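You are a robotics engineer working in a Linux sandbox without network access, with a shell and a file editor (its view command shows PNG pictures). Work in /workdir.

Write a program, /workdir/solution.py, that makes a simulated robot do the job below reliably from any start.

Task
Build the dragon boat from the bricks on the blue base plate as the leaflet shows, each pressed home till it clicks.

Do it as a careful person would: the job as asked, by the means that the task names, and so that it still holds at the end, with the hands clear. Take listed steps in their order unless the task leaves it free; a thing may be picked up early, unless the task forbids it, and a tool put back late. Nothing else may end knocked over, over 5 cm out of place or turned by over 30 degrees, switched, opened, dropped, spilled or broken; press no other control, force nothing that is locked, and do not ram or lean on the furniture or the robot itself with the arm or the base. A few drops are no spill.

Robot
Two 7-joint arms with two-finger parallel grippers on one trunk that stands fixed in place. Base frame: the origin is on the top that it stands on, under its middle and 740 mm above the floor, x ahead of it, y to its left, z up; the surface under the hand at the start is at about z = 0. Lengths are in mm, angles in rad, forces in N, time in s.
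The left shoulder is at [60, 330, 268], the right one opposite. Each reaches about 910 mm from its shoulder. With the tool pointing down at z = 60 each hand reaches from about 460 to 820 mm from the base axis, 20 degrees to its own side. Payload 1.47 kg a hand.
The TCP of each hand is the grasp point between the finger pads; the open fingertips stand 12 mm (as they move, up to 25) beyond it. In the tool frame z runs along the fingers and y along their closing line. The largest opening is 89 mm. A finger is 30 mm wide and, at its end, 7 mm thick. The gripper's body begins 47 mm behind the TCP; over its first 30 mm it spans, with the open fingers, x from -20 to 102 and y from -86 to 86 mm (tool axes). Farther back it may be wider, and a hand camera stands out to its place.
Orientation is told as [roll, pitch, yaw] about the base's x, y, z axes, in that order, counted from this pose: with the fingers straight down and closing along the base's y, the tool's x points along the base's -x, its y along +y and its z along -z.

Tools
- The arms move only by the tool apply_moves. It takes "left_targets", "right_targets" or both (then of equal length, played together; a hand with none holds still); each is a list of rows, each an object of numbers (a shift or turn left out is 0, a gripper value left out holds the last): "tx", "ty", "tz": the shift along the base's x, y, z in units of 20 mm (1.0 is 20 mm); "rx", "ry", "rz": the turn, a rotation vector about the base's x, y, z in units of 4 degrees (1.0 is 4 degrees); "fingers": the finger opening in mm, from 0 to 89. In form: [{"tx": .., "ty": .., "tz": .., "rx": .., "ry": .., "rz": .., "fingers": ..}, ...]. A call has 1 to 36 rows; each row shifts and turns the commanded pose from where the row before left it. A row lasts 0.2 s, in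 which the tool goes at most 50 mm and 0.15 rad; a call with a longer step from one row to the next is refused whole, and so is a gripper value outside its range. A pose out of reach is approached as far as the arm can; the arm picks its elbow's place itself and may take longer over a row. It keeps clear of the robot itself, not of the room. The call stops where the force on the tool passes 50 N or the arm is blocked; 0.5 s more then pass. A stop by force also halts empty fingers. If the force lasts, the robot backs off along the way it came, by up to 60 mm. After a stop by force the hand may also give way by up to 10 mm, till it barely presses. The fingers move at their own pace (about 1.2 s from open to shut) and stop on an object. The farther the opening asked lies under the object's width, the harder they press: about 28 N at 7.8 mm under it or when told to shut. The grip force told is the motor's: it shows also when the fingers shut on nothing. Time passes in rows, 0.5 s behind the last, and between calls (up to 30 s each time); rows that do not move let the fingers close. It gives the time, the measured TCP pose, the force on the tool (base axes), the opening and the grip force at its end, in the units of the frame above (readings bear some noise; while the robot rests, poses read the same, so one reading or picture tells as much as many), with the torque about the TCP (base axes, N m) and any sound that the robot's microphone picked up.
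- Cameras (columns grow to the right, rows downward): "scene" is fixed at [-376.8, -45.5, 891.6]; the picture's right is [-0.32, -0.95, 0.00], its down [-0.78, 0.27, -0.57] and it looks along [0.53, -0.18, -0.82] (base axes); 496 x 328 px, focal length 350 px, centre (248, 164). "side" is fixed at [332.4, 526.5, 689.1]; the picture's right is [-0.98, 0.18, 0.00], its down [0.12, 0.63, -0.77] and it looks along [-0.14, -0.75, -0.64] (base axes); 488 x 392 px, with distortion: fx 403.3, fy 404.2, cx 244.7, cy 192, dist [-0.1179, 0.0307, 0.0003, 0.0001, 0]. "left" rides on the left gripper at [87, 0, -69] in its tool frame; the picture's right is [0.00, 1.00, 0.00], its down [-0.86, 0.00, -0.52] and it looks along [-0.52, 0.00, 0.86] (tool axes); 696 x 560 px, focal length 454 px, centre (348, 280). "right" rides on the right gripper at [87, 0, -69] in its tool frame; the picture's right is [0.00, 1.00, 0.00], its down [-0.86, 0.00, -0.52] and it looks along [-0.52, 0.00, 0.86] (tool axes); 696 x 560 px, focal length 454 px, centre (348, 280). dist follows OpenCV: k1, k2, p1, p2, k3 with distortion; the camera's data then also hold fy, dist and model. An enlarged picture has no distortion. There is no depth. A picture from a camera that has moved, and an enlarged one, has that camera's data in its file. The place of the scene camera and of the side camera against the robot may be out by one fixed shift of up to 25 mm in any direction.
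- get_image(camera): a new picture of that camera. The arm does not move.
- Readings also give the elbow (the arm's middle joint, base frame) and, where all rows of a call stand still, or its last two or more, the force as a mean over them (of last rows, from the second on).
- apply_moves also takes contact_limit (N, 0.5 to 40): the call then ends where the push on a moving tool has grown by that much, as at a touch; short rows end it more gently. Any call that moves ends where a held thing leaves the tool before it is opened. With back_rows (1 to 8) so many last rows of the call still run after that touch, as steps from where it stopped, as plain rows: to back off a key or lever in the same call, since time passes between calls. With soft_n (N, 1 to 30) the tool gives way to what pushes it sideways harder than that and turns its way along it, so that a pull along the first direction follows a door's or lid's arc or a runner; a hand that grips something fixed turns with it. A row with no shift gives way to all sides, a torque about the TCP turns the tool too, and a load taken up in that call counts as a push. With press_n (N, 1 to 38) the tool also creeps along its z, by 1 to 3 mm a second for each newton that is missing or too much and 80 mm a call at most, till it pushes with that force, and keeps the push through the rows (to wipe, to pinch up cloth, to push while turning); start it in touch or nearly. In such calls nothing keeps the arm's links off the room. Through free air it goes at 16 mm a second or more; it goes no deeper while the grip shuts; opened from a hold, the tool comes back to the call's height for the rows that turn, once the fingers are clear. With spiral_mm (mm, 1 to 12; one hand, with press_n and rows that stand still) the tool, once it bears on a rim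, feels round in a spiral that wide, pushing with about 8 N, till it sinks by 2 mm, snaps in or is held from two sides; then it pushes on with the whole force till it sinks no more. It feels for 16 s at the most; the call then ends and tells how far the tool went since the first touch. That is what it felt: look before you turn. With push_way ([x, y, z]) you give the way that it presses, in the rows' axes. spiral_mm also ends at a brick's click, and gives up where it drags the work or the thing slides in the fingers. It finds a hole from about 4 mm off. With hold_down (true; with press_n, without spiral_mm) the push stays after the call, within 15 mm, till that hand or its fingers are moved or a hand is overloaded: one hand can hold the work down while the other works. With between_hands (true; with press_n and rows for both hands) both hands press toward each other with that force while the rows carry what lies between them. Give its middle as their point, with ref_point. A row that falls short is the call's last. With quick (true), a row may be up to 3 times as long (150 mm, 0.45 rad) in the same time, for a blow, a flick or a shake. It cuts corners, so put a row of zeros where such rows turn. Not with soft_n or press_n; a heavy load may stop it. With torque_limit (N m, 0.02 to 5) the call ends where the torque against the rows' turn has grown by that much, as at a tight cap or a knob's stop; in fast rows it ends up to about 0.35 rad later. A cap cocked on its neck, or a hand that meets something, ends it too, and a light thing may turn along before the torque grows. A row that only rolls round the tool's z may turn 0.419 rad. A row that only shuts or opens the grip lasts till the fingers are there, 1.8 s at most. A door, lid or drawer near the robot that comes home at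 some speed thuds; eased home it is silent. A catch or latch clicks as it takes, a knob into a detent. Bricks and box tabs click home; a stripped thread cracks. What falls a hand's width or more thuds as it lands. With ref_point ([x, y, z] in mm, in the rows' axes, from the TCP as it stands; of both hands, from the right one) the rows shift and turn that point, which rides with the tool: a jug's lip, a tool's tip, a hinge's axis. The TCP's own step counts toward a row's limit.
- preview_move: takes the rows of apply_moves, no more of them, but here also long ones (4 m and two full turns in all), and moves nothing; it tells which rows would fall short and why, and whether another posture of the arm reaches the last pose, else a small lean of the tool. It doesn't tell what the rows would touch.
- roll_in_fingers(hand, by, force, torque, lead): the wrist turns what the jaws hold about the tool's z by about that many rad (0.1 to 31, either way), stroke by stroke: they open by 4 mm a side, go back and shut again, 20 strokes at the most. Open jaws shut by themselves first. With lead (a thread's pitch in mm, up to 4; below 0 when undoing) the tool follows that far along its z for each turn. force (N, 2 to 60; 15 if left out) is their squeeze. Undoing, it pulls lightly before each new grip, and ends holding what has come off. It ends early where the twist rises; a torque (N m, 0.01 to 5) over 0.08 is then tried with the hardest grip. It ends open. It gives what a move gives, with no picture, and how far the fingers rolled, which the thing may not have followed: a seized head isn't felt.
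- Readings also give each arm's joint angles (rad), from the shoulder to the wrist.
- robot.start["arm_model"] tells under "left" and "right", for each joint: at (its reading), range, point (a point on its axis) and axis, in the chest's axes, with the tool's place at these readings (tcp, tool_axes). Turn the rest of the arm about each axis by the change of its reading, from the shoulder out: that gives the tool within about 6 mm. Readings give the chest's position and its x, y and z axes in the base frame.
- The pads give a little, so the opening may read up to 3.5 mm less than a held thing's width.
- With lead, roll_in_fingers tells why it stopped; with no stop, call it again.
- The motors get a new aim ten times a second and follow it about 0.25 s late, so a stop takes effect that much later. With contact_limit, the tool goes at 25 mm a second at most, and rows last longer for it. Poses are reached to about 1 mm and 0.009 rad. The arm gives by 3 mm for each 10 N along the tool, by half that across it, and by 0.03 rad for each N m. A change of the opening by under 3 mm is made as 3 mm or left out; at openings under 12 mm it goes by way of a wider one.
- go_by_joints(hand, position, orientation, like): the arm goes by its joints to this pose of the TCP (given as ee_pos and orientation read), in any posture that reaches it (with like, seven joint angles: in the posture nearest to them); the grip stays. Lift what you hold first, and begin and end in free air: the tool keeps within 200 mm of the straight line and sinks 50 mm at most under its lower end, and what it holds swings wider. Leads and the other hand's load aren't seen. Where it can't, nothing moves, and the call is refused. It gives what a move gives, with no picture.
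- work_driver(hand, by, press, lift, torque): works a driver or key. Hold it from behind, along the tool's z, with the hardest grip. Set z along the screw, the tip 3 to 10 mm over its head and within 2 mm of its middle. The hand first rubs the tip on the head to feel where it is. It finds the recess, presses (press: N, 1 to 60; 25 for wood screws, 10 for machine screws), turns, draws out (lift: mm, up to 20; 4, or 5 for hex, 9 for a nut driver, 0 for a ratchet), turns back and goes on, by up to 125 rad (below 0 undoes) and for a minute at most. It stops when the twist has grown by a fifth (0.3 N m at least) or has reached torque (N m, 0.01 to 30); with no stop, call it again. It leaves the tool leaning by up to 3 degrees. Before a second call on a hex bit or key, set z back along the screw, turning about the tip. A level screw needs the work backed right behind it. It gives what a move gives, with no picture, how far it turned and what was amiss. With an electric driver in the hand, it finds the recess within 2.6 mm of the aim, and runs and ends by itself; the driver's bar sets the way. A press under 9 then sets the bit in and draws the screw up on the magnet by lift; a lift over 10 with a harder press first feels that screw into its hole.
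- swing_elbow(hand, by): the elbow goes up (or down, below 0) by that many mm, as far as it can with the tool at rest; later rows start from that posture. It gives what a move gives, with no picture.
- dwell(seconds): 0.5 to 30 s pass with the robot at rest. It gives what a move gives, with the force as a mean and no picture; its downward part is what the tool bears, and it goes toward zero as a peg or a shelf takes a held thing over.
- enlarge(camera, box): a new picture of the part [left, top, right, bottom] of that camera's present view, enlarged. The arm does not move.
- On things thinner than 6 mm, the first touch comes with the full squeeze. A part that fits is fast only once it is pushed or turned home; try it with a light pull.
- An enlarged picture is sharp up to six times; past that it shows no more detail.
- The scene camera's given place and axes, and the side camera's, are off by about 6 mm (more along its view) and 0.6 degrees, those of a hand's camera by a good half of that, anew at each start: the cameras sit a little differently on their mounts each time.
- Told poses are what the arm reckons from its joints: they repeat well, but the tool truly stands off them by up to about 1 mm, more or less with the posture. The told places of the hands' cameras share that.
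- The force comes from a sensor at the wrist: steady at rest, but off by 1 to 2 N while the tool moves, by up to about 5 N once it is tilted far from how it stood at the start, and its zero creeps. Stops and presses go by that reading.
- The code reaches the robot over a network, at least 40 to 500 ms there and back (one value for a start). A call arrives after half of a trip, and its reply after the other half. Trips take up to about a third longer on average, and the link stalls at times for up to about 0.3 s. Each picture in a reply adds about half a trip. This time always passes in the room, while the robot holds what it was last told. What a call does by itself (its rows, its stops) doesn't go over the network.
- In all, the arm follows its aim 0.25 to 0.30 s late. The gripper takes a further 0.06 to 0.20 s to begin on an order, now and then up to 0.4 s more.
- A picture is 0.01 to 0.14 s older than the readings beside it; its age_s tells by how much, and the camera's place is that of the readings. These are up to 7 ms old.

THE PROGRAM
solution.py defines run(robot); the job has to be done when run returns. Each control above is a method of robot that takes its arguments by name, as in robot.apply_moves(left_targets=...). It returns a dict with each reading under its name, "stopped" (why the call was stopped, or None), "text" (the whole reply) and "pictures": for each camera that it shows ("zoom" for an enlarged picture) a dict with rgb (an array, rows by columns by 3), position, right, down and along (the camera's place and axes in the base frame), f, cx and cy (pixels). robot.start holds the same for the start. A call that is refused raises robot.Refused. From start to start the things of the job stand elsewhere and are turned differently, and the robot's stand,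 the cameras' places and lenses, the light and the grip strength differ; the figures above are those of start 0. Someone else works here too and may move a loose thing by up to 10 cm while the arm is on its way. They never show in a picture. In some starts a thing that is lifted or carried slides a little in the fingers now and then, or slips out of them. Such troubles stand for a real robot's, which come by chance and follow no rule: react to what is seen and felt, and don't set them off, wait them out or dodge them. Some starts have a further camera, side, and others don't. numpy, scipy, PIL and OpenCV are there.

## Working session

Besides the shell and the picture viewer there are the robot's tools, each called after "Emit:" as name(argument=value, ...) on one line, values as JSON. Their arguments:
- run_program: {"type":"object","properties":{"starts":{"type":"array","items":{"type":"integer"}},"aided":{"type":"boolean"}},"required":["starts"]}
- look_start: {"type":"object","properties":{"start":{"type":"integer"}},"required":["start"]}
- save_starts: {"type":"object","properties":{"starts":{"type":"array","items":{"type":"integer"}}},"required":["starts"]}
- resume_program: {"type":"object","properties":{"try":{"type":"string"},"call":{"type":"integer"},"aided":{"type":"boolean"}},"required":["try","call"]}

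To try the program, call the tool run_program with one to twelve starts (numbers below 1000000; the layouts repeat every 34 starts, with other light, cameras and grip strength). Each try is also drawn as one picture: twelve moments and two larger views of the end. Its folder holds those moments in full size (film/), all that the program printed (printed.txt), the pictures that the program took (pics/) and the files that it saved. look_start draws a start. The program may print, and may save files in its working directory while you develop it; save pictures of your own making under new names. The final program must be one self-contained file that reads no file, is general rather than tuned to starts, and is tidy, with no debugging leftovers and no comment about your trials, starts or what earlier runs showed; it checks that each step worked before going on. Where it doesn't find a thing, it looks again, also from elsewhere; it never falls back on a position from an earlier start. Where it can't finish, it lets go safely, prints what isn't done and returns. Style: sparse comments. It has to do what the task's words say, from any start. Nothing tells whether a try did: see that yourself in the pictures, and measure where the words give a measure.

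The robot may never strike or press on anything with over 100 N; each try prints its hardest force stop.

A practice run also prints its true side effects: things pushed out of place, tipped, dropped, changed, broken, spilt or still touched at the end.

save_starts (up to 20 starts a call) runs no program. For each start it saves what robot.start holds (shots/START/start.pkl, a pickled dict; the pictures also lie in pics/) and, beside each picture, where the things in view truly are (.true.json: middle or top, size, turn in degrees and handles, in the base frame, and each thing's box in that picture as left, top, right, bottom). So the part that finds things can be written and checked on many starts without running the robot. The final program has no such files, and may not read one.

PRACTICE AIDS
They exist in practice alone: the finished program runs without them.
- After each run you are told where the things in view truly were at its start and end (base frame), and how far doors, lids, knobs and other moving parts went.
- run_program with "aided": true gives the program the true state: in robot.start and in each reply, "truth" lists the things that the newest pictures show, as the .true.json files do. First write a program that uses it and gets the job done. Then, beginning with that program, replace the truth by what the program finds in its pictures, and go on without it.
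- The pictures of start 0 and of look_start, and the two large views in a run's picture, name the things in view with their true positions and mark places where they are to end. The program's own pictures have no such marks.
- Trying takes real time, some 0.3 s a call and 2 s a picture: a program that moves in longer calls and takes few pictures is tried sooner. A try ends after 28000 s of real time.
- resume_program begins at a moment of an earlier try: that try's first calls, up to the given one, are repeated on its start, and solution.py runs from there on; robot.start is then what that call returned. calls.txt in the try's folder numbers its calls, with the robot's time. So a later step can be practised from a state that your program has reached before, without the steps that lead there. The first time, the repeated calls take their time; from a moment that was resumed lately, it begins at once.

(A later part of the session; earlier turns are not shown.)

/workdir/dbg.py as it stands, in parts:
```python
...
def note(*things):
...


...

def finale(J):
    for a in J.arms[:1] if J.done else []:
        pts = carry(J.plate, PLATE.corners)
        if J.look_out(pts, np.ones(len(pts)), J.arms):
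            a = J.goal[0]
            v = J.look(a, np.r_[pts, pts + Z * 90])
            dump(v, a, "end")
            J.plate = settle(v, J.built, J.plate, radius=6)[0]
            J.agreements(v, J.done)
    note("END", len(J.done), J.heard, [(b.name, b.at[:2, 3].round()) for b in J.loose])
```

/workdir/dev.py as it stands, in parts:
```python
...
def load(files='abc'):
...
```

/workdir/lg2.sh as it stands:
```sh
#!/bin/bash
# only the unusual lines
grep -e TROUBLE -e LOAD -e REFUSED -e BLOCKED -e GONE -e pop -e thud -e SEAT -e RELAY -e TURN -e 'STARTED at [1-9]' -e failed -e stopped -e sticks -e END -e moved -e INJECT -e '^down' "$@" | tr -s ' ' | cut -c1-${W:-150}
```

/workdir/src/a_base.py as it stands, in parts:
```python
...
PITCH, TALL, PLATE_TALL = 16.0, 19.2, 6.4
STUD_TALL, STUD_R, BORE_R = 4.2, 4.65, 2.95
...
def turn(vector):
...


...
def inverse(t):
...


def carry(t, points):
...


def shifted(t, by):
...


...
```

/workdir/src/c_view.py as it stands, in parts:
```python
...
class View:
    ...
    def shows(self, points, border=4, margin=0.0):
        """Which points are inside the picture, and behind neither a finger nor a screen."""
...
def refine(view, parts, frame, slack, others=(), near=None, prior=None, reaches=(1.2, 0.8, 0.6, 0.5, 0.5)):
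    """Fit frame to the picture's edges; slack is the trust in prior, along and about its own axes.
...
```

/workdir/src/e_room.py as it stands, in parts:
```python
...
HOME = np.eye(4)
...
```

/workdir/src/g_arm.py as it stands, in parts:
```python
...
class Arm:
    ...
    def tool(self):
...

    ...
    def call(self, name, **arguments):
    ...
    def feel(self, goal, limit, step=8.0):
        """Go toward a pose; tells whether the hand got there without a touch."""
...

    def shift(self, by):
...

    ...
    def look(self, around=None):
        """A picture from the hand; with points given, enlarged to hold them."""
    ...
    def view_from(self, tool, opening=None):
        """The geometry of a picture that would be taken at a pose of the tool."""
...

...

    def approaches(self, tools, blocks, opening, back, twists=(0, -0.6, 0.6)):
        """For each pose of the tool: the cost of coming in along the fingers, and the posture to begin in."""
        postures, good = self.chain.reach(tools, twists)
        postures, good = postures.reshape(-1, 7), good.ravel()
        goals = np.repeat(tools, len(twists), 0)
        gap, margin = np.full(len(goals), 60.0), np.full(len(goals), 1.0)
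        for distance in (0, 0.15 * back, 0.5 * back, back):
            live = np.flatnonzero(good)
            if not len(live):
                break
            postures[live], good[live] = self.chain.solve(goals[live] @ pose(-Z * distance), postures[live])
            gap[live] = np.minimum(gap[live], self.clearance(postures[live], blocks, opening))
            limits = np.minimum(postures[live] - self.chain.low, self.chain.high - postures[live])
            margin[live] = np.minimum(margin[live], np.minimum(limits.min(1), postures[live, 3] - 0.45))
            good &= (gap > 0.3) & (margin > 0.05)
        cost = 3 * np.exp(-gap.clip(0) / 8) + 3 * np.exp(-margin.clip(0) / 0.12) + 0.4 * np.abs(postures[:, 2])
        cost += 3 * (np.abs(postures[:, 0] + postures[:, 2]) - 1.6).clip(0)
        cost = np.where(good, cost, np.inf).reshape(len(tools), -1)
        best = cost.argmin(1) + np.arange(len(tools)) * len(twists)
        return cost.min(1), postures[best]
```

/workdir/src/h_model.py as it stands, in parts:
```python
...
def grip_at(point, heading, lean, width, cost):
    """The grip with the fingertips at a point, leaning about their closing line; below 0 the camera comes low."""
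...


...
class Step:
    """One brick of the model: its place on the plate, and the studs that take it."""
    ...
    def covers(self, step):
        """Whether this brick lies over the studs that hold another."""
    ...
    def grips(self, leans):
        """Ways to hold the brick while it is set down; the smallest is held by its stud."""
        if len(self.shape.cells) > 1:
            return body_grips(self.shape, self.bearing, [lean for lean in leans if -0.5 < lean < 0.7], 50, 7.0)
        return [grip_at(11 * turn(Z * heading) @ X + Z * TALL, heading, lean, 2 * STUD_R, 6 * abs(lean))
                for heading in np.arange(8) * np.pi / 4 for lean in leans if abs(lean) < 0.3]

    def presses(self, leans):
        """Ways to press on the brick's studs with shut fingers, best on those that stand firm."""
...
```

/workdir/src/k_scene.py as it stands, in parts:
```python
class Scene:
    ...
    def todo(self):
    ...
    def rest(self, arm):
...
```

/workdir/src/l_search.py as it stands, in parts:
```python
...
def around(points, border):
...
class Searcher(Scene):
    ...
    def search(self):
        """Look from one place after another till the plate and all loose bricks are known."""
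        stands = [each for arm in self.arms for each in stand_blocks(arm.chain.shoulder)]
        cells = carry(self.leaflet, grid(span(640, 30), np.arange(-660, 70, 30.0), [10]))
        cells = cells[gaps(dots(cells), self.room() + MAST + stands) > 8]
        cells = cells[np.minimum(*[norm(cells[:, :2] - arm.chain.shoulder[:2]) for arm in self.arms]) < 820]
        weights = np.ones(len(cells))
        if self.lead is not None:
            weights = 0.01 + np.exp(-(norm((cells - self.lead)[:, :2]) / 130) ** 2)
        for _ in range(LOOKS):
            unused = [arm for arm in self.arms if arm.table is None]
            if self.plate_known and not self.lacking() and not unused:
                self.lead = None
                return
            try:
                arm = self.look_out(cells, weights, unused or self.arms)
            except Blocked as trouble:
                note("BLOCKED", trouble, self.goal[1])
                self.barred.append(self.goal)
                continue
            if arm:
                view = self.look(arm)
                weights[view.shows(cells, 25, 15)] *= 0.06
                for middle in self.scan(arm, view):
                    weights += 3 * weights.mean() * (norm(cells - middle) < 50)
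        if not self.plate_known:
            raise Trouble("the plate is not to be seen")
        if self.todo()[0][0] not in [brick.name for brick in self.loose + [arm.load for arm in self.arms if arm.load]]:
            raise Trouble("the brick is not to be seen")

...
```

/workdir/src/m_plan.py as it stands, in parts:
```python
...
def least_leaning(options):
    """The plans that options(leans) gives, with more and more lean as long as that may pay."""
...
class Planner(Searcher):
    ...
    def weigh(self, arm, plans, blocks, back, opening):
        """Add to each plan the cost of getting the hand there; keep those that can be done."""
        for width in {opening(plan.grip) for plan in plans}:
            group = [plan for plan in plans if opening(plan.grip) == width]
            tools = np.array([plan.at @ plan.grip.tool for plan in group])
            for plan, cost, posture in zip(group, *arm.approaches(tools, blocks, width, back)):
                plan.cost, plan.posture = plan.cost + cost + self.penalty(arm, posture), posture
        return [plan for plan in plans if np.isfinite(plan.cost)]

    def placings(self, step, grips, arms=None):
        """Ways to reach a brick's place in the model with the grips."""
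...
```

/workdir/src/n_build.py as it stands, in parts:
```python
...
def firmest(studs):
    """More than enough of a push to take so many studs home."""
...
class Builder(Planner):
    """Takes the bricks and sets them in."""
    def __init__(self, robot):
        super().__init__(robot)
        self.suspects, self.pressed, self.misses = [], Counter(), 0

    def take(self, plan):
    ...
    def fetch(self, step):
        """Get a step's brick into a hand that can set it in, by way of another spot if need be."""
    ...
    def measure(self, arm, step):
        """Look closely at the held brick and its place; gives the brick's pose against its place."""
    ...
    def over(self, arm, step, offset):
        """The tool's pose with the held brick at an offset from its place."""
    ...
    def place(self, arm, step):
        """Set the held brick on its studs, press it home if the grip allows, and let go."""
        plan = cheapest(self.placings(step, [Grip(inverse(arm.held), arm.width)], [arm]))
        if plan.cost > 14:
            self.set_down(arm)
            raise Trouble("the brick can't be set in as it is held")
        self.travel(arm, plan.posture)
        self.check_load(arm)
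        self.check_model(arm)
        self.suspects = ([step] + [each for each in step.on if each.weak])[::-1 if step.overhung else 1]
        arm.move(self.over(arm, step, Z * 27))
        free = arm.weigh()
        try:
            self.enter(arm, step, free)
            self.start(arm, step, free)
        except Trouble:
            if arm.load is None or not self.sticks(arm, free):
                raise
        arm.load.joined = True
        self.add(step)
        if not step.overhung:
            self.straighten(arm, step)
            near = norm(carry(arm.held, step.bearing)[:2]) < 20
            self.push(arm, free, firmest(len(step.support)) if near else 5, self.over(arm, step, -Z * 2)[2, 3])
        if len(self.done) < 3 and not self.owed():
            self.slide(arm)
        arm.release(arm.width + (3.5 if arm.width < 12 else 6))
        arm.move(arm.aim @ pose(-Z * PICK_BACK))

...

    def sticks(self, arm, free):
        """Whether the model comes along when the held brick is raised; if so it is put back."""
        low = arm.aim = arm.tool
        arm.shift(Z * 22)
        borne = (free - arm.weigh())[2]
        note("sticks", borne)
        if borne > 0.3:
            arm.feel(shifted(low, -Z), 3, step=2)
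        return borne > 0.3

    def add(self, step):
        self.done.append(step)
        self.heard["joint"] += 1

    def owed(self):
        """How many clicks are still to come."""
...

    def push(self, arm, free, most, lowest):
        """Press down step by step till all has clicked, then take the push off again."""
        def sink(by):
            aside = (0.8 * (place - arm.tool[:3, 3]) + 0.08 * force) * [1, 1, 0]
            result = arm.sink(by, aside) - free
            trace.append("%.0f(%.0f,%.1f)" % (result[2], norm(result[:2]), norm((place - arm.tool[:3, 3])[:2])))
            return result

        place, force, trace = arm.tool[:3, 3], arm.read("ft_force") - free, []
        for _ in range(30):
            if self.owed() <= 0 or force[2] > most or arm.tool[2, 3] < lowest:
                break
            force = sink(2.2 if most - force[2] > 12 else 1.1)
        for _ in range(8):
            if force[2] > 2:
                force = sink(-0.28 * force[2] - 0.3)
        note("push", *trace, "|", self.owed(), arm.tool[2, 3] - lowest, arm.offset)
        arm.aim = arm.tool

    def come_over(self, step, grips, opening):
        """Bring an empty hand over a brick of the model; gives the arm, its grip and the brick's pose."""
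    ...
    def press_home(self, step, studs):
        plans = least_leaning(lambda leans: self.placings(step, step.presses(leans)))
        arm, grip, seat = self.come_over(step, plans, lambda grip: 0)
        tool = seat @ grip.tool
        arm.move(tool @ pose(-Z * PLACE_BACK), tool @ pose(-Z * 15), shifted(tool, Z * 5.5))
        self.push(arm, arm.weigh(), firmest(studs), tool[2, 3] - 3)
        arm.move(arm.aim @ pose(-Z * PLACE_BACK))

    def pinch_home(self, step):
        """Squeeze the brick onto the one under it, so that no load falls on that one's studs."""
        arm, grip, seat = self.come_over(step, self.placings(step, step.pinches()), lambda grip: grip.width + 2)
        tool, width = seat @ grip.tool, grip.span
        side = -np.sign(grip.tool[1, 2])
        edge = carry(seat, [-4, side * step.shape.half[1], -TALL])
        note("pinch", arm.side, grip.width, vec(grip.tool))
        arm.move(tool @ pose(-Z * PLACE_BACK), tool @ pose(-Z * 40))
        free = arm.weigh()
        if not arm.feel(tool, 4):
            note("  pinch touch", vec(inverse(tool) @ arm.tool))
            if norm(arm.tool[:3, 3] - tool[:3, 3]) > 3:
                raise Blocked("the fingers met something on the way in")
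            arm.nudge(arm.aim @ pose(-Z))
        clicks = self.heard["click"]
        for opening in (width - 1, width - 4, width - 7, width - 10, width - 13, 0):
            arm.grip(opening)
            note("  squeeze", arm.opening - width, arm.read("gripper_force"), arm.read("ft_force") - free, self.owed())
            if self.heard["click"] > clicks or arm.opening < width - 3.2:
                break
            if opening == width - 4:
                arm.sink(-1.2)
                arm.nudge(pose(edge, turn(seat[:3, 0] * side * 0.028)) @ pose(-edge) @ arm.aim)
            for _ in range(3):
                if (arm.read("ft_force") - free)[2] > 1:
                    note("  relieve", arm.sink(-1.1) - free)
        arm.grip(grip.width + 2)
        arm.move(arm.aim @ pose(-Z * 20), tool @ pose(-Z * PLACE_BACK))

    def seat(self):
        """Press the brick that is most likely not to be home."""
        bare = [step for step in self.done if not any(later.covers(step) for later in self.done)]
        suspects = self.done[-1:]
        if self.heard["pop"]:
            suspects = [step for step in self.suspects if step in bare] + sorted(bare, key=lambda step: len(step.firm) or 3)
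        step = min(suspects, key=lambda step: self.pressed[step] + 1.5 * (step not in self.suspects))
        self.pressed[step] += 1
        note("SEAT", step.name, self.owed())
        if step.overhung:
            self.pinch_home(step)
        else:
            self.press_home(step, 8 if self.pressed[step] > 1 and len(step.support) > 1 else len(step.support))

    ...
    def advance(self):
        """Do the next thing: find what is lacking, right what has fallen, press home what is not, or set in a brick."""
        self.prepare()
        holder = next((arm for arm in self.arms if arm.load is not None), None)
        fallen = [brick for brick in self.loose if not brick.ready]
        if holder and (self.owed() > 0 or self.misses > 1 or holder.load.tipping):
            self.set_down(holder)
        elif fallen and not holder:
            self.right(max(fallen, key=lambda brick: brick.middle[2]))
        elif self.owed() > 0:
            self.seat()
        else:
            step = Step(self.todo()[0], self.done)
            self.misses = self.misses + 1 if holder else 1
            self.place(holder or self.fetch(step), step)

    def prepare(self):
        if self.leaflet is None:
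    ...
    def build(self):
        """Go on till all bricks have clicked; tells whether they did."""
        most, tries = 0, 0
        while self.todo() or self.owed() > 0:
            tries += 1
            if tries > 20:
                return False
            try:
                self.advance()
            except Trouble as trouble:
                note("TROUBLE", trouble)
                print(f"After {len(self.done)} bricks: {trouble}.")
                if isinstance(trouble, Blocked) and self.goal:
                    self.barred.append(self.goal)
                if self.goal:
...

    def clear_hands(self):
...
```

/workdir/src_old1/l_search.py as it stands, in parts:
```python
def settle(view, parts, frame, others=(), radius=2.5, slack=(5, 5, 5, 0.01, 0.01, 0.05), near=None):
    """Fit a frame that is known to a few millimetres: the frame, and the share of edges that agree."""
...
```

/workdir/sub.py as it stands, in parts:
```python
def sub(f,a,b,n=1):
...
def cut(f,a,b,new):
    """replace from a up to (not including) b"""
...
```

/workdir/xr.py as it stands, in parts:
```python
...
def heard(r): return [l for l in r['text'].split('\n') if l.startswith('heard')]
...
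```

```bash
cd /workdir && grep -h sticks runs/*/log.txt | sort | uniq -c | head; python - <<'E'
from sub import *
sub('src/h_model.py','''        return [grip_at(11 * turn(Z * heading) @ X + Z * TALL, heading, lean, 2 * STUD_R, 6 * abs(lean))
''','''        return [grip_at(turn(Z * heading) @ (11, 0, TALL - 17 * max(0, lean)), heading, lean, 2 * STUD_R, 6 * abs(lean))
''')
# a brick already in the hand may come closer
sub('src/g_arm.py','def approaches(self, tools, blocks, opening, back, twists=(0, -0.6, 0.6)):','def approaches(self, tools, blocks, opening, back, slack, twists=(0, -0.6, 0.6)):')
sub('src/g_arm.py','good &= (gap > 0.3) & (margin > 0.05)','good &= (gap > 0.3 - slack) & (margin > 0.06 - 0.02 * slack)')
sub('src/m_plan.py','arm.approaches(tools, blocks, width, back))','arm.approaches(tools, blocks, width, back, arm.load is not None))')
sub('src/n_build.py','''        if plan.cost > 14:
''','''        if plan.arm is None or plan.cost > 14 and self.misses > 1:
''')
sub('src/n_build.py','not self.sticks(arm, free)','not self.sticks(arm, step, free)')
cut('src/n_build.py','    def sticks(','    def add(','''    def sticks(self, arm, step, free):
        """Whether the model comes along when the held brick is raised; if so it is put back."""
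        low = arm.aim = arm.tool
        arm.shift(Z * 22)
        with suppress(Trouble):
            if self.measure(arm, step)[2, 3] > 12:
                return False
        borne = (free - arm.weigh())[2]
        note("sticks", borne)
        if borne > 0.3:
            arm.feel(shifted(low, -Z), 3, step=2)
        return borne > 0.3

''')
sub('src/n_build.py','''            self.push(arm, free, firmest(len(step.support)) if near else 5, self.over(arm, step, -Z * 2)[2, 3])''','''            most = firmest(len(step.support)) if near else 5
            self.push(arm, free, 0.5 * most, most, self.over(arm, step, -Z * 2)[2, 3])''')
sub('src/n_build.py','''    def push(self, arm, free, most, lowest):
        """Press down step by step till all has clicked, then take the push off again."""''','''    def push(self, arm, free, least, most, lowest):
        """Press down step by step till all has clicked and a little more, then take the push off again."""''')
sub('src/n_build.py','''            if self.owed() <= 0 or force[2] > most or arm.tool[2, 3] < lowest:
                break
            force = sink(2.2 if most - force[2] > 12 else 1.1)
''','''            if force[2] > (most if self.owed() > 0 else min(most, least)) or arm.tool[2, 3] < lowest:
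                break
            silent = self.owed() > 0
            force = sink(2.2 if (most if silent else least) - force[2] > 12 else 1.1)
            least = max(least, force[2] + 1.5 * silent)
''')
sub('src/n_build.py','''            least = max(least, force[2] + 1.5 * silent)
''','''            least = max(least, force[2] + 1.5) if silent else least
''')
sub('src/n_build.py','self.push(arm, arm.weigh(), firmest(studs), tool[2, 3] - 3)','self.push(arm, arm.weigh(), 0.7 * firmest(studs), firmest(studs), tool[2, 3] - 3)')
sub('src/n_build.py','''        clicks = self.heard["click"]
        for opening in (width - 1, width - 4, width - 7, width - 10, width - 13, 0):
            arm.grip(opening)
''','''        clicks = self.heard["click"]
        for opening in (width - 1, width - 4, width - 7, width - 10, width - 13, 0):
            home = self.heard["click"] > clicks
            arm.grip(opening)
''')
sub('src/n_build.py','''            if self.heard["click"] > clicks or arm.opening < width - 3.2:''','''            if home or arm.opening < width - 3.2:''')
sub('src/n_build.py','''        bare = [step for step in self.done if not any(later.covers(step) for later in self.done)]
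        suspects = self.done[-1:]''','''        bare, suspects = self.bare(), self.done[-1:]''')
sub('src/n_build.py','''    def seat(self):''','''    def bare(self):
        return [step for step in self.done if not any(later.covers(step) for later in self.done)]

    def go_over(self):
        """At the end, press once more on each brick that overhangs; then take the hands away and listen."""
        step = next((step for step in self.bare() if step.weak and step not in self.gone_over), None)
        if step:
            self.gone_over.append(step)
            self.suspects = [step]
            note("OVER", step.name)
            self.press_home(step, 6 if step.at[2, 3] > 2 * TALL else 3)
        else:
            self.clear_hands()
            self.arms[0].call("dwell", seconds=8)
            self.finished = self.owed() <= 0

    def seat(self):''')
sub('src/n_build.py','''self.suspects, self.pressed, self.misses = [], Counter(), 0''','''self.suspects, self.pressed, self.misses = [], Counter(), 0
        self.gone_over, self.finished = [], False''')
sub('src/n_build.py','''        else:
            step = Step(self.todo()[0], self.done)
            self.misses = self.misses + 1 if holder else 1
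            self.place(holder or self.fetch(step), step)
''','''        elif self.todo():
            step = Step(self.todo()[0], self.done)
            self.misses = self.misses + 1 if holder else 1
            self.place(holder or self.fetch(step), step)
        else:
            self.go_over()
''')
sub('src/n_build.py','        while self.todo() or self.owed() > 0:','        while not self.finished:')
sub('src/l_search.py','''        if self.todo()[0][0] not in [brick.name for brick in self.loose + [arm.load for arm in self.arms if arm.load]]:
''','''        if self.todo() and self.todo()[0][0] not in [brick.name for brick in self.loose + [arm.load for arm in self.arms if arm.load]]:
''')
cut('dbg.py','def finale(J):',None,'''def gauge(J):
    for step in [s for s in J.bare() if s.weak and len(J.done) == 13][::3]:
        try:
            plans = least_leaning(lambda leans: J.placings(step, step.presses(leans)))
            arm, grip, seat = J.come_over(step, plans, lambda grip: 80)
        except Trouble:
            continue
        for near in J.done[2], J.done[4], J.done[9]:
            mid = (J.plate @ near.at)[:3, 3]
            if not arm.view_from(arm.tool).shows(mid[None], 40).all():
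                continue
            v = J.look(arm, around([mid, mid + Z * 30], 45))
            P = settle(v, J.built, J.plate)[0]
            out = []
            for s in J.done:
                others = [(shape, P @ at) for shape, at in J.built if at is not s.at]
                at, a, n = refine(v, [(s.shape, HOME)], P @ s.at, (.003, .003, 2, .02, .02, .0005), others)
                g = carry(inverse(P @ s.at) @ at, s.support)[:, 2]
                out.append(f"{g.min():.2f}/{g.max():.2f}".replace("0.", ".") if n > 120 and a > .6 else "-")
            note("GAUGE", *out)
        J.rest(arm)


def finale(J):
    gauge(J)
    note("END", len(J.done), J.heard, [(b.name, b.at[:2, 3].round()) for b in J.loose])
''')
E
cat > e15.py <<'E'
_cm=Builder.check_model;_tk=Builder.take;RND=[None];DROPPED=set()
def _drop(J,arm,p):
    if RND[0] is None: RND[0]=np.random.default_rng(int(abs(J.plate[0,3]*10)))
    if arm.load is not None and len(J.done) not in DROPPED and RND[0].random()<p:
        DROPPED.add(len(J.done));note('INJECT',arm.load.name,arm.tool[:3,3]);w=arm.width;arm.width=0;arm.grip(w+7);arm.call('dwell',seconds=1);arm.width=w;arm.grip(0)
def check_model(J,arm):
    _drop(J,arm,.3);return _cm(J,arm)
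def take(J,plan):
    _tk(J,plan);_drop(J,plan.arm,.25)
Builder.check_model=check_model;Builder.take=take
E
sed -i "s/-e '^down'/-e GAUGE -e 'found.*' -e OVER/; s/-e stopped/-e 'descent stopped'/; s/-e LOAD//" lg2.sh; sed -i "s/ -e 'found.\*'//; s/-e REFUSED//" lg2.sh; cat lg2.sh; ./mk.sh e15.py
```

```text
      1 sticks 0.33
#!/bin/bash
# only the unusual lines
grep -e TROUBLE   -e BLOCKED -e GONE -e pop -e thud -e SEAT -e RELAY -e TURN -e 'STARTED at [1-9]' -e failed -e 'descent stopped' -e sticks -e END -e moved -e INJECT -e GAUGE -e OVER "$@" | tr -s ' ' | cut -c1-${W:-150}
```

```bash
cd /workdir && cat mk.sh && cat e15.py && wc -l src/*.py && cat dbg.py
```

```text
#!/bin/bash
cd /workdir; cat src/*.py dbg.py "$@" > solution.py; python -m pyflakes solution.py 2>/dev/null; python -c "import ast;ast.parse(open('solution.py').read())"
_cm=Builder.check_model;_tk=Builder.take;RND=[None];DROPPED=set()
def _drop(J,arm,p):
    if RND[0] is None: RND[0]=np.random.default_rng(int(abs(J.plate[0,3]*10)))
    if arm.load is not None and len(J.done) not in DROPPED and RND[0].random()<p:
        DROPPED.add(len(J.done));note('INJECT',arm.load.name,arm.tool[:3,3]);w=arm.width;arm.width=0;arm.grip(w+7);arm.call('dwell',seconds=1);arm.width=w;arm.grip(0)
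def check_model(J,arm):
    _drop(J,arm,.3);return _cm(J,arm)
def take(J,plan):
    _tk(J,plan);_drop(J,plan.arm,.25)
Builder.check_model=check_model;Builder.take=take
    93 src/a_base.py
    99 src/b_shapes.py
   196 src/c_view.py
    64 src/d_chain.py
   103 src/e_room.py
    45 src/f_mount.py
   261 src/g_arm.py
   138 src/h_model.py
   254 src/i_find.py
    77 src/j_turn.py
   104 src/k_scene.py
   251 src/l_search.py
   153 src/m_plan.py
   452 src/n_build.py
  2290 total


np.set_printoptions(precision=2, suppress=True, linewidth=200)
LOG = open("log.txt", "w")
KEPT = [0]


def vec(t):
    return np.r_[t[:3, 3], np.degrees(turn_of(t))]


def note(*things):
    print(*[f"{t:.2f}" if isinstance(t, (float, np.floating)) else t for t in things], file=LOG, flush=True)


def keep(v, arm, job, step=None):
    import pickle
    KEPT[0] += 1
    pickle.dump(dict(rgb=cv2.imencode(".png", v.rgb)[1], f=v.f, centre=v.centre, camera=v.camera, tool=v.tool, opening=v.opening,
                     P=job.plate, held=arm.held, n=len(job.built) - 1), open(f"v{KEPT[0]:03d}.pkl", "wb"))
    note("   kept", KEPT[0])


def watch(arm, name, reply):
    lines = [l for l in reply["text"].split("\n") if l.startswith("heard")]
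    if name == "dwell" and not KEPT[0]:
        note([l for l in reply["text"].split("\n") if "force" in l], [k for k in reply if "force" in k])
    lines += [l for l in reply["text"].split("\n") if "leant" in l]
    if lines or reply["stopped"]:
        note("   !", arm.side, name, f't={reply["time_s"]:.0f}', lines, (reply["stopped"] or "")[:110], arm.tool[:3, 3], arm.opening)


DUMP = [0]
BUILD = True


def dump(v, arm, tag):
    import pickle
    DUMP[0] += 1
    pickle.dump(dict(rgb=cv2.imencode(".png", v.rgb)[1], f=v.f, centre=v.centre, camera=v.camera, tool=v.tool, opening=v.opening, screens=v.screens,
                     truth=arm.readings.get("truth"), side=arm.side, q=arm.joints, table=arm.table, state=STATE[0]()), open(f"s{DUMP[0]:03d}_{tag}.pkl", "wb"))
    note("   dump", DUMP[0], tag)


STATE = [lambda: None]
_init = Scene.__init__


def _spy(self, robot):
    _init(self, robot)
    STATE[0] = lambda: dict(leaflet=self.leaflet, plate=self.plate, done=[s.entry for s in self.done], loose=[(b.name, b.at) for b in self.loose])


Scene.__init__ = _spy


def gauge(J):
    for step in [s for s in J.bare() if s.weak and len(J.done) == 13][::3]:
        try:
            plans = least_leaning(lambda leans: J.placings(step, step.presses(leans)))
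            arm, grip, seat = J.come_over(step, plans, lambda grip: 80)
        except Trouble:
            continue
        for near in J.done[2], J.done[4], J.done[9]:
            mid = (J.plate @ near.at)[:3, 3]
            if not arm.view_from(arm.tool).shows(mid[None], 40).all():
                continue
            v = J.look(arm, around([mid, mid + Z * 30], 45))
            P = settle(v, J.built, J.plate)[0]
            out = []
            for s in J.done:
                others = [(shape, P @ at) for shape, at in J.built if at is not s.at]
                at, a, n = refine(v, [(s.shape, HOME)], P @ s.at, (.003, .003, 2, .02, .02, .0005), others)
                g = carry(inverse(P @ s.at) @ at, s.support)[:, 2]
                out.append(f"{g.min():.2f}/{g.max():.2f}".replace("0.", ".") if n > 120 and a > .6 else "-")
            note("GAUGE", *out)
        J.rest(arm)


def finale(J):
    gauge(J)
    note("END", len(J.done), J.heard, [(b.name, b.at[:2, 3].round()) for b in J.loose])
```

```bash
cd /workdir && cat src/n_build.py
```

```text
STARTED = 3.9


def firmest(studs):
    """More than enough of a push to take so many studs home."""
    return min(40, 8 + 4 * studs)


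class Builder(Planner):
    """Takes the bricks and sets them in."""

    def __init__(self, robot):
        super().__init__(robot)
        self.suspects, self.pressed, self.misses = [], Counter(), 0
        self.gone_over, self.finished = [], False

    def take(self, plan):
        arm, brick, grip = plan.arm, plan.brick, plan.grip
        self.travel(arm, plan.posture)
        arm.grip(gape(grip))
        variant = inverse(brick.at) @ plan.at
        self.check_brick(arm, brick)
        at = brick.at @ variant
        tool = at @ grip.tool
        arm.move(tool @ pose(-Z * PICK_BACK), tool @ pose(-Z * 32))
        self.loose.remove(brick)
        self.lead = at[:3, 3]
        if not arm.feel(tool @ pose(-Z * 2.5 * grip.by_stud), 6) and norm((arm.tool - tool)[:3, 3]) > 2.5:
            raise Trouble("the fingers met something on the way down")
        if grip.by_stud:
            arm.grip(11.5)
            arm.feel(shifted(tool, -Z * 3), 3, step=0.7)
            note("stud touch", vec(inverse(tool) @ arm.tool), arm.read("ft_force"))
        arm.grip(0)
        note("grip", arm.opening, arm.read("gripper_force"))
        if not -3.8 < arm.opening - grip.width < 1.5:
            arm.grip(gape(grip))
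            raise Trouble("the fingers did not get the brick")
        held = inverse(arm.tool) @ at
        arm.load, arm.width, brick.tipping = brick, grip.width, grip.tipping
        arm.held = shifted(held, Y * (inverse(grip.tool) - held)[1, 3])
        lifted = shifted(tool, Z * (30 if grip.tipping else 6))
        arm.move(lifted, lifted @ pose(-Z * (PICK_BACK - 25 * bool(grip.tipping))))
        self.lead = None
        self.check_load(arm)

    def set_down(self, arm, down=None):
        """Set the held brick on the table."""
        brick = arm.load
        grip = Grip(inverse(arm.held), arm.width, tipping=brick.tipping)
        down = down or cheapest(self.downs(arm, brick, grip, [arm]))
        if down.arm is None:
            raise Trouble("there is no place to set the brick down")
        self.travel(arm, down.posture)
        self.check_load(arm)
        tool = down.at @ inverse(arm.held)
        arm.move(tool @ pose(-Z * PICK_BACK), tool @ pose(-Z * 15))
        if arm.feel(shifted(tool, Z * (3 - HOVER)), 6):
            arm.feel(shifted(tool, Z * (-3 - HOVER)), 2.5, step=1)
        at = resting(brick.shape, brick.tipping[1] if brick.tipping else -Z, arm.tool @ arm.held)
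        note("down", vec(arm.tool @ arm.held), arm.read("ft_force"))
        arm.release(gape(grip))
        self.loose.append(Brick(brick.name, rest_near(brick.shape, at)))
        arm.move(arm.aim @ pose(-Z * PICK_BACK))

    def right(self, brick):
        """Take up a fallen brick and set it down nearer to upright."""
        take, down = self.turn_plan(brick)
        if take.arm is None:
            self.loose.remove(brick)
            self.lead = brick.middle
            raise Trouble("no hand can take up the fallen brick")
        note("TURN", brick.name, take.arm.side, take.cost, take.grip.width, vec(take.at @ take.grip.tool), vec(down.at @ take.grip.tool), take.grip.tipping)
        self.take(take)
        self.set_down(take.arm, down)

    def fetch(self, step):
        """Get a step's brick into a hand that can set it in, by way of another spot if need be."""
        for relays in range(3):
            bricks = [brick for brick in self.loose if brick.name == step.name]
            plan = self.direct_plan(step, bricks)
            relay, down = self.relay_plan(step, bricks) if plan.cost > 8 + 20 * relays else (Plan(), None)
            if relay.cost + 1.5 < plan.cost:
                note("RELAY", relay.arm.side, relay.cost, plan.cost, vec(relay.grip.tool))
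                self.take(relay)
                self.set_down(relay.arm, down)
            elif plan.arm:
                note("STEP", step.name, plan.arm.side, plan.cost, vec(plan.grip.tool))
                self.take(plan)
                return plan.arm
        raise Trouble("no hand can bring the brick to its place")

    def measure(self, arm, step):
        """Look closely at the held brick and its place; gives the brick's pose against its place."""
        seat = self.plate @ step.at
        view = arm.look(np.r_[load_points(arm), carry(seat, step.bearing + grid([-42, 42], [-42, 42], [0]))])
        self.check_load(arm, view)
        at = view.tool @ arm.held
        plate, agreement, _ = settle(view, self.built, self.plate, [(step.shape, at)], near=(seat[:3, 3], 110))
        error = inverse(plate @ step.at) @ at
        note("  error", vec(error), agreement)
        keep(view, arm, self, step)
        if agreement < 0.55:
            self.lead, self.plate_known = seat[:3, 3], False
            raise Trouble("the model is not where it was")
        self.plate = plate
        return error

    def over(self, arm, step, offset):
        """The tool's pose with the held brick at an offset from its place."""
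        return self.plate @ step.at @ pose(offset) @ inverse(arm.held)

    def align(self, arm, step, offset):
        """The arm takes steps of a millimetre: go to the nearest, and lean a little for the rest."""
        goal = self.plate @ step.at @ pose(offset)
        wanted = goal @ inverse(arm.held)
        for _ in range(3):
            arm.move(wanted, step=8)
            miss = arm.tool[:3, 3] - wanted[:3, 3]
            if norm(miss[:2]) < 0.75 and abs(miss[2]) < 0.85:
                break
            arm.aim = shifted(arm.aim, 0.6 * arm.offset)
        place, lean = arm.tool[:3, 3], np.zeros(3)
        for left in range(3, -1, -1):
            miss = (carry(goal, step.bearing) - carry(arm.tool @ arm.held, step.bearing)) * [1, 1, 0]
            if norm(miss) < 0.2 or not left:
                break
            lean += 0.8 * np.cross(miss, Z) / (place[2] - goal[2, 3])
            lean *= min(1, 0.024 / norm(lean))
            arm.move(pose(place, turn(lean) @ wanted[:3, :3]))
        arm.move(pose(place, arm.aim[:3, :3]))
        note("align", 3 - left, miss @ goal[:3, :3], arm.offset)

    def enter(self, arm, step, free):
        """Bring the held brick down between its neighbours, to just over its studs."""
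        for _ in range(8):
            self.measure(arm, step)
            if step.crowded:
                self.align(arm, step, step.away * 1.2 + Z * 20.7)
                if (arm.sink(3.6) - free)[2] > 2:
                    note("enter failed")
                    arm.shift(Z * 3.6)
                    continue
            if arm.feel(self.over(arm, step, step.away * 0.9 + Z * 6.5), 6, step=4):
                return
            note("descent stopped")
            arm.move(self.over(arm, step, step.away * 0.9 + Z * 24))
        raise Trouble("the brick would not go in between its neighbours")

    def hover(self, arm, step, offset):
        """Bring the held brick to just over its studs, without touching them; gives how high it is."""
        height = 6.0
        for _ in range(4):
            self.align(arm, step, offset + Z * height)
            misses = carry(self.measure(arm, step), step.support) - step.support - offset
            if misses[:, 2].min() < 4.8:
                height += 0.8
            elif norm(misses.mean(0)[:2]) < 0.35:
                break
        return misses[:, 2].mean()

    def bear_down(self, arm, step, free, force, most):
        """Lower the held brick till it bears with a force; gives how it has moved."""
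        first = inverse(arm.tool @ arm.held)
        for _ in range(6):
            borne = (arm.sink(1.1) - free)[2]
            moved = carry(first @ arm.tool @ arm.held, step.bearing) - step.bearing
            if borne > force or moved[2] < -most or self.owed():
                break
        note("touch", borne, moved)
        return moved

    def start(self, arm, step, free):
        """Bring the held brick onto its studs so that they enter it."""
        self.measure(arm, step)
        drift = np.zeros(3)
        for attempt in range(12):
            search = X * (0, -0.5, 0.5)[attempt // 2 % 3]
            height = self.hover(arm, step, step.away * 0.1 + step.overhang * 0.3 + search - drift)
            high = arm.aim
            moved = self.bear_down(arm, step, free, 0.7 if step.overhung else 2.5, height - 2.6)
            drift = (0.4 * moved).clip(-0.3, 0.3) * [1, 1, 0]
            if step.overhung:
                # Once the studs are in, the model follows a move to the side.
                arm.nudge(shifted(arm.aim, 1.7 * (self.plate @ step.at)[:3, 1]))
                started = abs(self.measure(arm, step)[1, 3]) < 0.5
            else:
                offsets = carry(self.measure(arm, step), step.support) - step.support
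                started = offsets[:, 2].min() < STARTED and norm(offsets[:, :2]).max() < 1.0
            if started or self.owed() < 0:
                return note("STARTED at", attempt)
            arm.move(high)
            if self.owed() > 0:
                raise Trouble("a brick underneath came loose")
        raise Trouble("the brick would not go onto its studs")

    def place(self, arm, step):
        """Set the held brick on its studs, press it home if the grip allows, and let go."""
        plan = cheapest(self.placings(step, [Grip(inverse(arm.held), arm.width)], [arm]))
        if plan.arm is None or plan.cost > 14 and self.misses > 1:
            self.set_down(arm)
            raise Trouble("the brick can't be set in as it is held")
        self.travel(arm, plan.posture)
        self.check_load(arm)
        self.check_model(arm)
        self.suspects = ([step] + [each for each in step.on if each.weak])[::-1 if step.overhung else 1]
        arm.move(self.over(arm, step, Z * 27))
        free = arm.weigh()
        try:
            self.enter(arm, step, free)
            self.start(arm, step, free)
        except Trouble:
            if arm.load is None or not self.sticks(arm, step, free):
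                raise
        arm.load.joined = True
        self.add(step)
        if not step.overhung:
            self.straighten(arm, step)
            near = norm(carry(arm.held, step.bearing)[:2]) < 20
            most = firmest(len(step.support)) if near else 5
            self.push(arm, free, 0.5 * most, most, self.over(arm, step, -Z * 2)[2, 3])
        if len(self.done) < 3 and not self.owed():
            self.slide(arm)
        arm.release(arm.width + (3.5 if arm.width < 12 else 6))
        arm.move(arm.aim @ pose(-Z * PICK_BACK))

    def straighten(self, arm, step):
        """Take out the lean that was used for aiming, which would pry the brick off again."""
        at = arm.tool @ arm.held
        point, lean = carry(at, step.bearing), np.cross(at[:3, 2], self.plate[:3, 2])
        if norm(lean) > 0.006:
            arm.nudge(pose(point, turn(lean)) @ pose(-point) @ arm.aim)
        note("straighten", np.degrees(lean), np.degrees(np.cross((arm.tool @ arm.held)[:3, 2], self.plate[:3, 2])))

    def slide(self, arm):
        """With a pressed brick still in the fingers, slide the plate to its berth."""
        move, before = self.berth @ inverse(self.plate), arm.tool
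        if 15 < norm(self.berth[:3, 3] - self.plate[:3, 3]) < 45 and abs(yaw_of(move)) < 0.5:
            self.plate, plate = self.berth, self.plate
            postures, good = arm.chain.solve((move @ before)[None], arm.joints[None])
            if good[0] and arm.clearance(postures, self.blocks(arm, level=PLATE_TALL), arm.width + 6)[0] > 0:
                arm.feel(flat(*move[:2, 3], 0, yaw_of(move)) @ arm.aim, 8, step=4)
            self.plate = arm.tool @ inverse(before) @ plate
            note("SLID", vec(inverse(self.berth) @ self.plate))

    def sticks(self, arm, step, free):
        """Whether the model comes along when the held brick is raised; if so it is put back."""
        low = arm.aim = arm.tool
        arm.shift(Z * 22)
        with suppress(Trouble):
            if self.measure(arm, step)[2, 3] > 12:
                return False
        borne = (free - arm.weigh())[2]
        note("sticks", borne)
        if borne > 0.3:
            arm.feel(shifted(low, -Z), 3, step=2)
        return borne > 0.3

    def add(self, step):
        self.done.append(step)
        self.heard["joint"] += 1

    def owed(self):
        """How many clicks are still to come."""
        return self.heard["joint"] + self.heard["pop"] - self.heard["click"]

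    def push(self, arm, free, least, most, lowest):
        """Press down step by step till all has clicked and a little more, then take the push off again."""
        def sink(by):
            aside = (0.8 * (place - arm.tool[:3, 3]) + 0.08 * force) * [1, 1, 0]
            result = arm.sink(by, aside) - free
            trace.append("%.0f(%.0f,%.1f)" % (result[2], norm(result[:2]), norm((place - arm.tool[:3, 3])[:2])))
            return result

        place, force, trace = arm.tool[:3, 3], arm.read("ft_force") - free, []
        for _ in range(30):
            if force[2] > (most if self.owed() > 0 else min(most, least)) or arm.tool[2, 3] < lowest:
                break
            silent = self.owed() > 0
            force = sink(2.2 if (most if silent else least) - force[2] > 12 else 1.1)
            least = max(least, force[2] + 1.5) if silent else least
        for _ in range(8):
            if force[2] > 2:
                force = sink(-0.28 * force[2] - 0.3)
        note("push", *trace, "|", self.owed(), arm.tool[2, 3] - lowest, arm.offset)
        arm.aim = arm.tool

    def come_over(self, step, grips, opening):
        """Bring an empty hand over a brick of the model; gives the arm, its grip and the brick's pose."""
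        plan = cheapest(grips)
        if plan.arm is None:
            raise Trouble("no hand can reach the brick to press it home")
        self.travel(plan.arm, plan.posture)
        plan.arm.grip(opening(plan.grip))
        self.agreements(self.check_model(plan.arm), self.done)
        return plan.arm, plan.grip, self.plate @ step.at

    def press_home(self, step, studs):
        plans = least_leaning(lambda leans: self.placings(step, step.presses(leans)))
        arm, grip, seat = self.come_over(step, plans, lambda grip: 0)
        tool = seat @ grip.tool
        arm.move(tool @ pose(-Z * PLACE_BACK), tool @ pose(-Z * 15), shifted(tool, Z * 5.5))
        self.push(arm, arm.weigh(), 0.7 * firmest(studs), firmest(studs), tool[2, 3] - 3)
        arm.move(arm.aim @ pose(-Z * PLACE_BACK))

    def pinch_home(self, step):
        """Squeeze the brick onto the one under it, so that no load falls on that one's studs."""
        arm, grip, seat = self.come_over(step, self.placings(step, step.pinches()), lambda grip: grip.width + 2)
        tool, width = seat @ grip.tool, grip.span
        side = -np.sign(grip.tool[1, 2])
        edge = carry(seat, [-4, side * step.shape.half[1], -TALL])
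        note("pinch", arm.side, grip.width, vec(grip.tool))
        arm.move(tool @ pose(-Z * PLACE_BACK), tool @ pose(-Z * 40))
        free = arm.weigh()
        if not arm.feel(tool, 4):
            note("  pinch touch", vec(inverse(tool) @ arm.tool))
            if norm(arm.tool[:3, 3] - tool[:3, 3]) > 3:
                raise Blocked("the fingers met something on the way in")
            arm.nudge(arm.aim @ pose(-Z))
        clicks = self.heard["click"]
        for opening in (width - 1, width - 4, width - 7, width - 10, width - 13, 0):
            home = self.heard["click"] > clicks
            arm.grip(opening)
            note("  squeeze", arm.opening - width, arm.read("gripper_force"), arm.read("ft_force") - free, self.owed())
            if home or arm.opening < width - 3.2:
                break
            if opening == width - 4:
                arm.sink(-1.2)
                arm.nudge(pose(edge, turn(seat[:3, 0] * side * 0.028)) @ pose(-edge) @ arm.aim)
            for _ in range(3):
                if (arm.read("ft_force") - free)[2] > 1:
                    note("  relieve", arm.sink(-1.1) - free)
        arm.grip(grip.width + 2)
        arm.move(arm.aim @ pose(-Z * 20), tool @ pose(-Z * PLACE_BACK))

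    def bare(self):
        return [step for step in self.done if not any(later.covers(step) for later in self.done)]

    def go_over(self):
        """At the end, press once more on each brick that overhangs; then take the hands away and listen."""
        step = next((step for step in self.bare() if step.weak and step not in self.gone_over), None)
        if step:
            self.gone_over.append(step)
            self.suspects = [step]
            note("OVER", step.name)
            self.press_home(step, 6 if step.at[2, 3] > 2 * TALL else 3)
        else:
            self.clear_hands()
            self.arms[0].call("dwell", seconds=8)
            self.finished = self.owed() <= 0

    def seat(self):
        """Press the brick that is most likely not to be home."""
        bare, suspects = self.bare(), self.done[-1:]
        if self.heard["pop"]:
            suspects = [step for step in self.suspects if step in bare] + sorted(bare, key=lambda step: len(step.firm) or 3)
        step = min(suspects, key=lambda step: self.pressed[step] + 1.5 * (step not in self.suspects))
        self.pressed[step] += 1
        note("SEAT", step.name, self.owed())
        if step.overhung:
            self.pinch_home(step)
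        else:
            self.press_home(step, 8 if self.pressed[step] > 1 and len(step.support) > 1 else len(step.support))

    def back_off(self, arm):
        """Take a low hand back the way it came."""
        arm.aim = arm.tool
        if arm.load is not None and arm.load.joined:
            arm.release(arm.width + 6)
        if arm.tool[2, 3] < 170:
            lifted = shifted(arm.aim, Z * 28 * (arm.load is not None))
            with suppress(Trouble):
                arm.play(arm.rows([lifted, lifted @ pose(-Z * (45 if arm.load is not None else 70))], 15))

    def advance(self):
        """Do the next thing: find what is lacking, right what has fallen, press home what is not, or set in a brick."""
        self.prepare()
        holder = next((arm for arm in self.arms if arm.load is not None), None)
        fallen = [brick for brick in self.loose if not brick.ready]
        if holder and (self.owed() > 0 or self.misses > 1 or holder.load.tipping):
            self.set_down(holder)
        elif fallen and not holder:
            self.right(max(fallen, key=lambda brick: brick.middle[2]))
        elif self.owed() > 0:
            self.seat()
        elif self.todo():
            step = Step(self.todo()[0], self.done)
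            self.misses = self.misses + 1 if holder else 1
            self.place(holder or self.fetch(step), step)
        else:
            self.go_over()

    def prepare(self):
        if self.leaflet is None:
            self.rise()
            for arm in self.arms:
                if not (arm.calibrate() or arm.calibrate()):
                    print(f"The {arm.side} camera is taken as told.")
                note("cal", vec(inverse(arm.told_mount) @ arm.mount))
            self.find_room()
        self.search()
        if self.berth is None:
            self.choose_berth()

    def build(self):
        """Go on till all bricks have clicked; tells whether they did."""
        most, tries = 0, 0
        while not self.finished:
            tries += 1
            if tries > 20:
                return False
            try:
                self.advance()
            except Trouble as trouble:
                note("TROUBLE", trouble)
                print(f"After {len(self.done)} bricks: {trouble}.")
                if isinstance(trouble, Blocked) and self.goal:
                    self.barred.append(self.goal)
                if self.goal:
                    self.lead = self.goal[0].tool[:3, 3] if self.lead is None else self.lead
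                    self.back_off(self.goal[0])
            if self.owed() <= 0 and len(self.done) > most:
                most, tries, self.suspects = len(self.done), 0, []
                for record in (self.heard, self.pressed, self.used):
                    record.clear()
        return True

    def clear_hands(self):
        for arm in self.arms:
            for action in [self.set_down] * (arm.load is not None) + [self.rest]:
                for _ in range(3):
                    try:
                        action(arm)
                        break
                    except Trouble:
                        self.back_off(arm)
                    if arm.load is None and action == self.set_down:
                        break


def run(robot):
    builder = Builder(robot)
    finished = builder.build()
    builder.clear_hands()
    if finished:
        print("The dragon boat is built: all bricks have clicked home.")
    else:
        print(f"Not finished. Not set in: {', '.join(name for name, *_ in builder.todo()) or 'none'}. "
              f"Set in but not clicked home: {max(0, builder.owed())}.")
    finale(builder)
```

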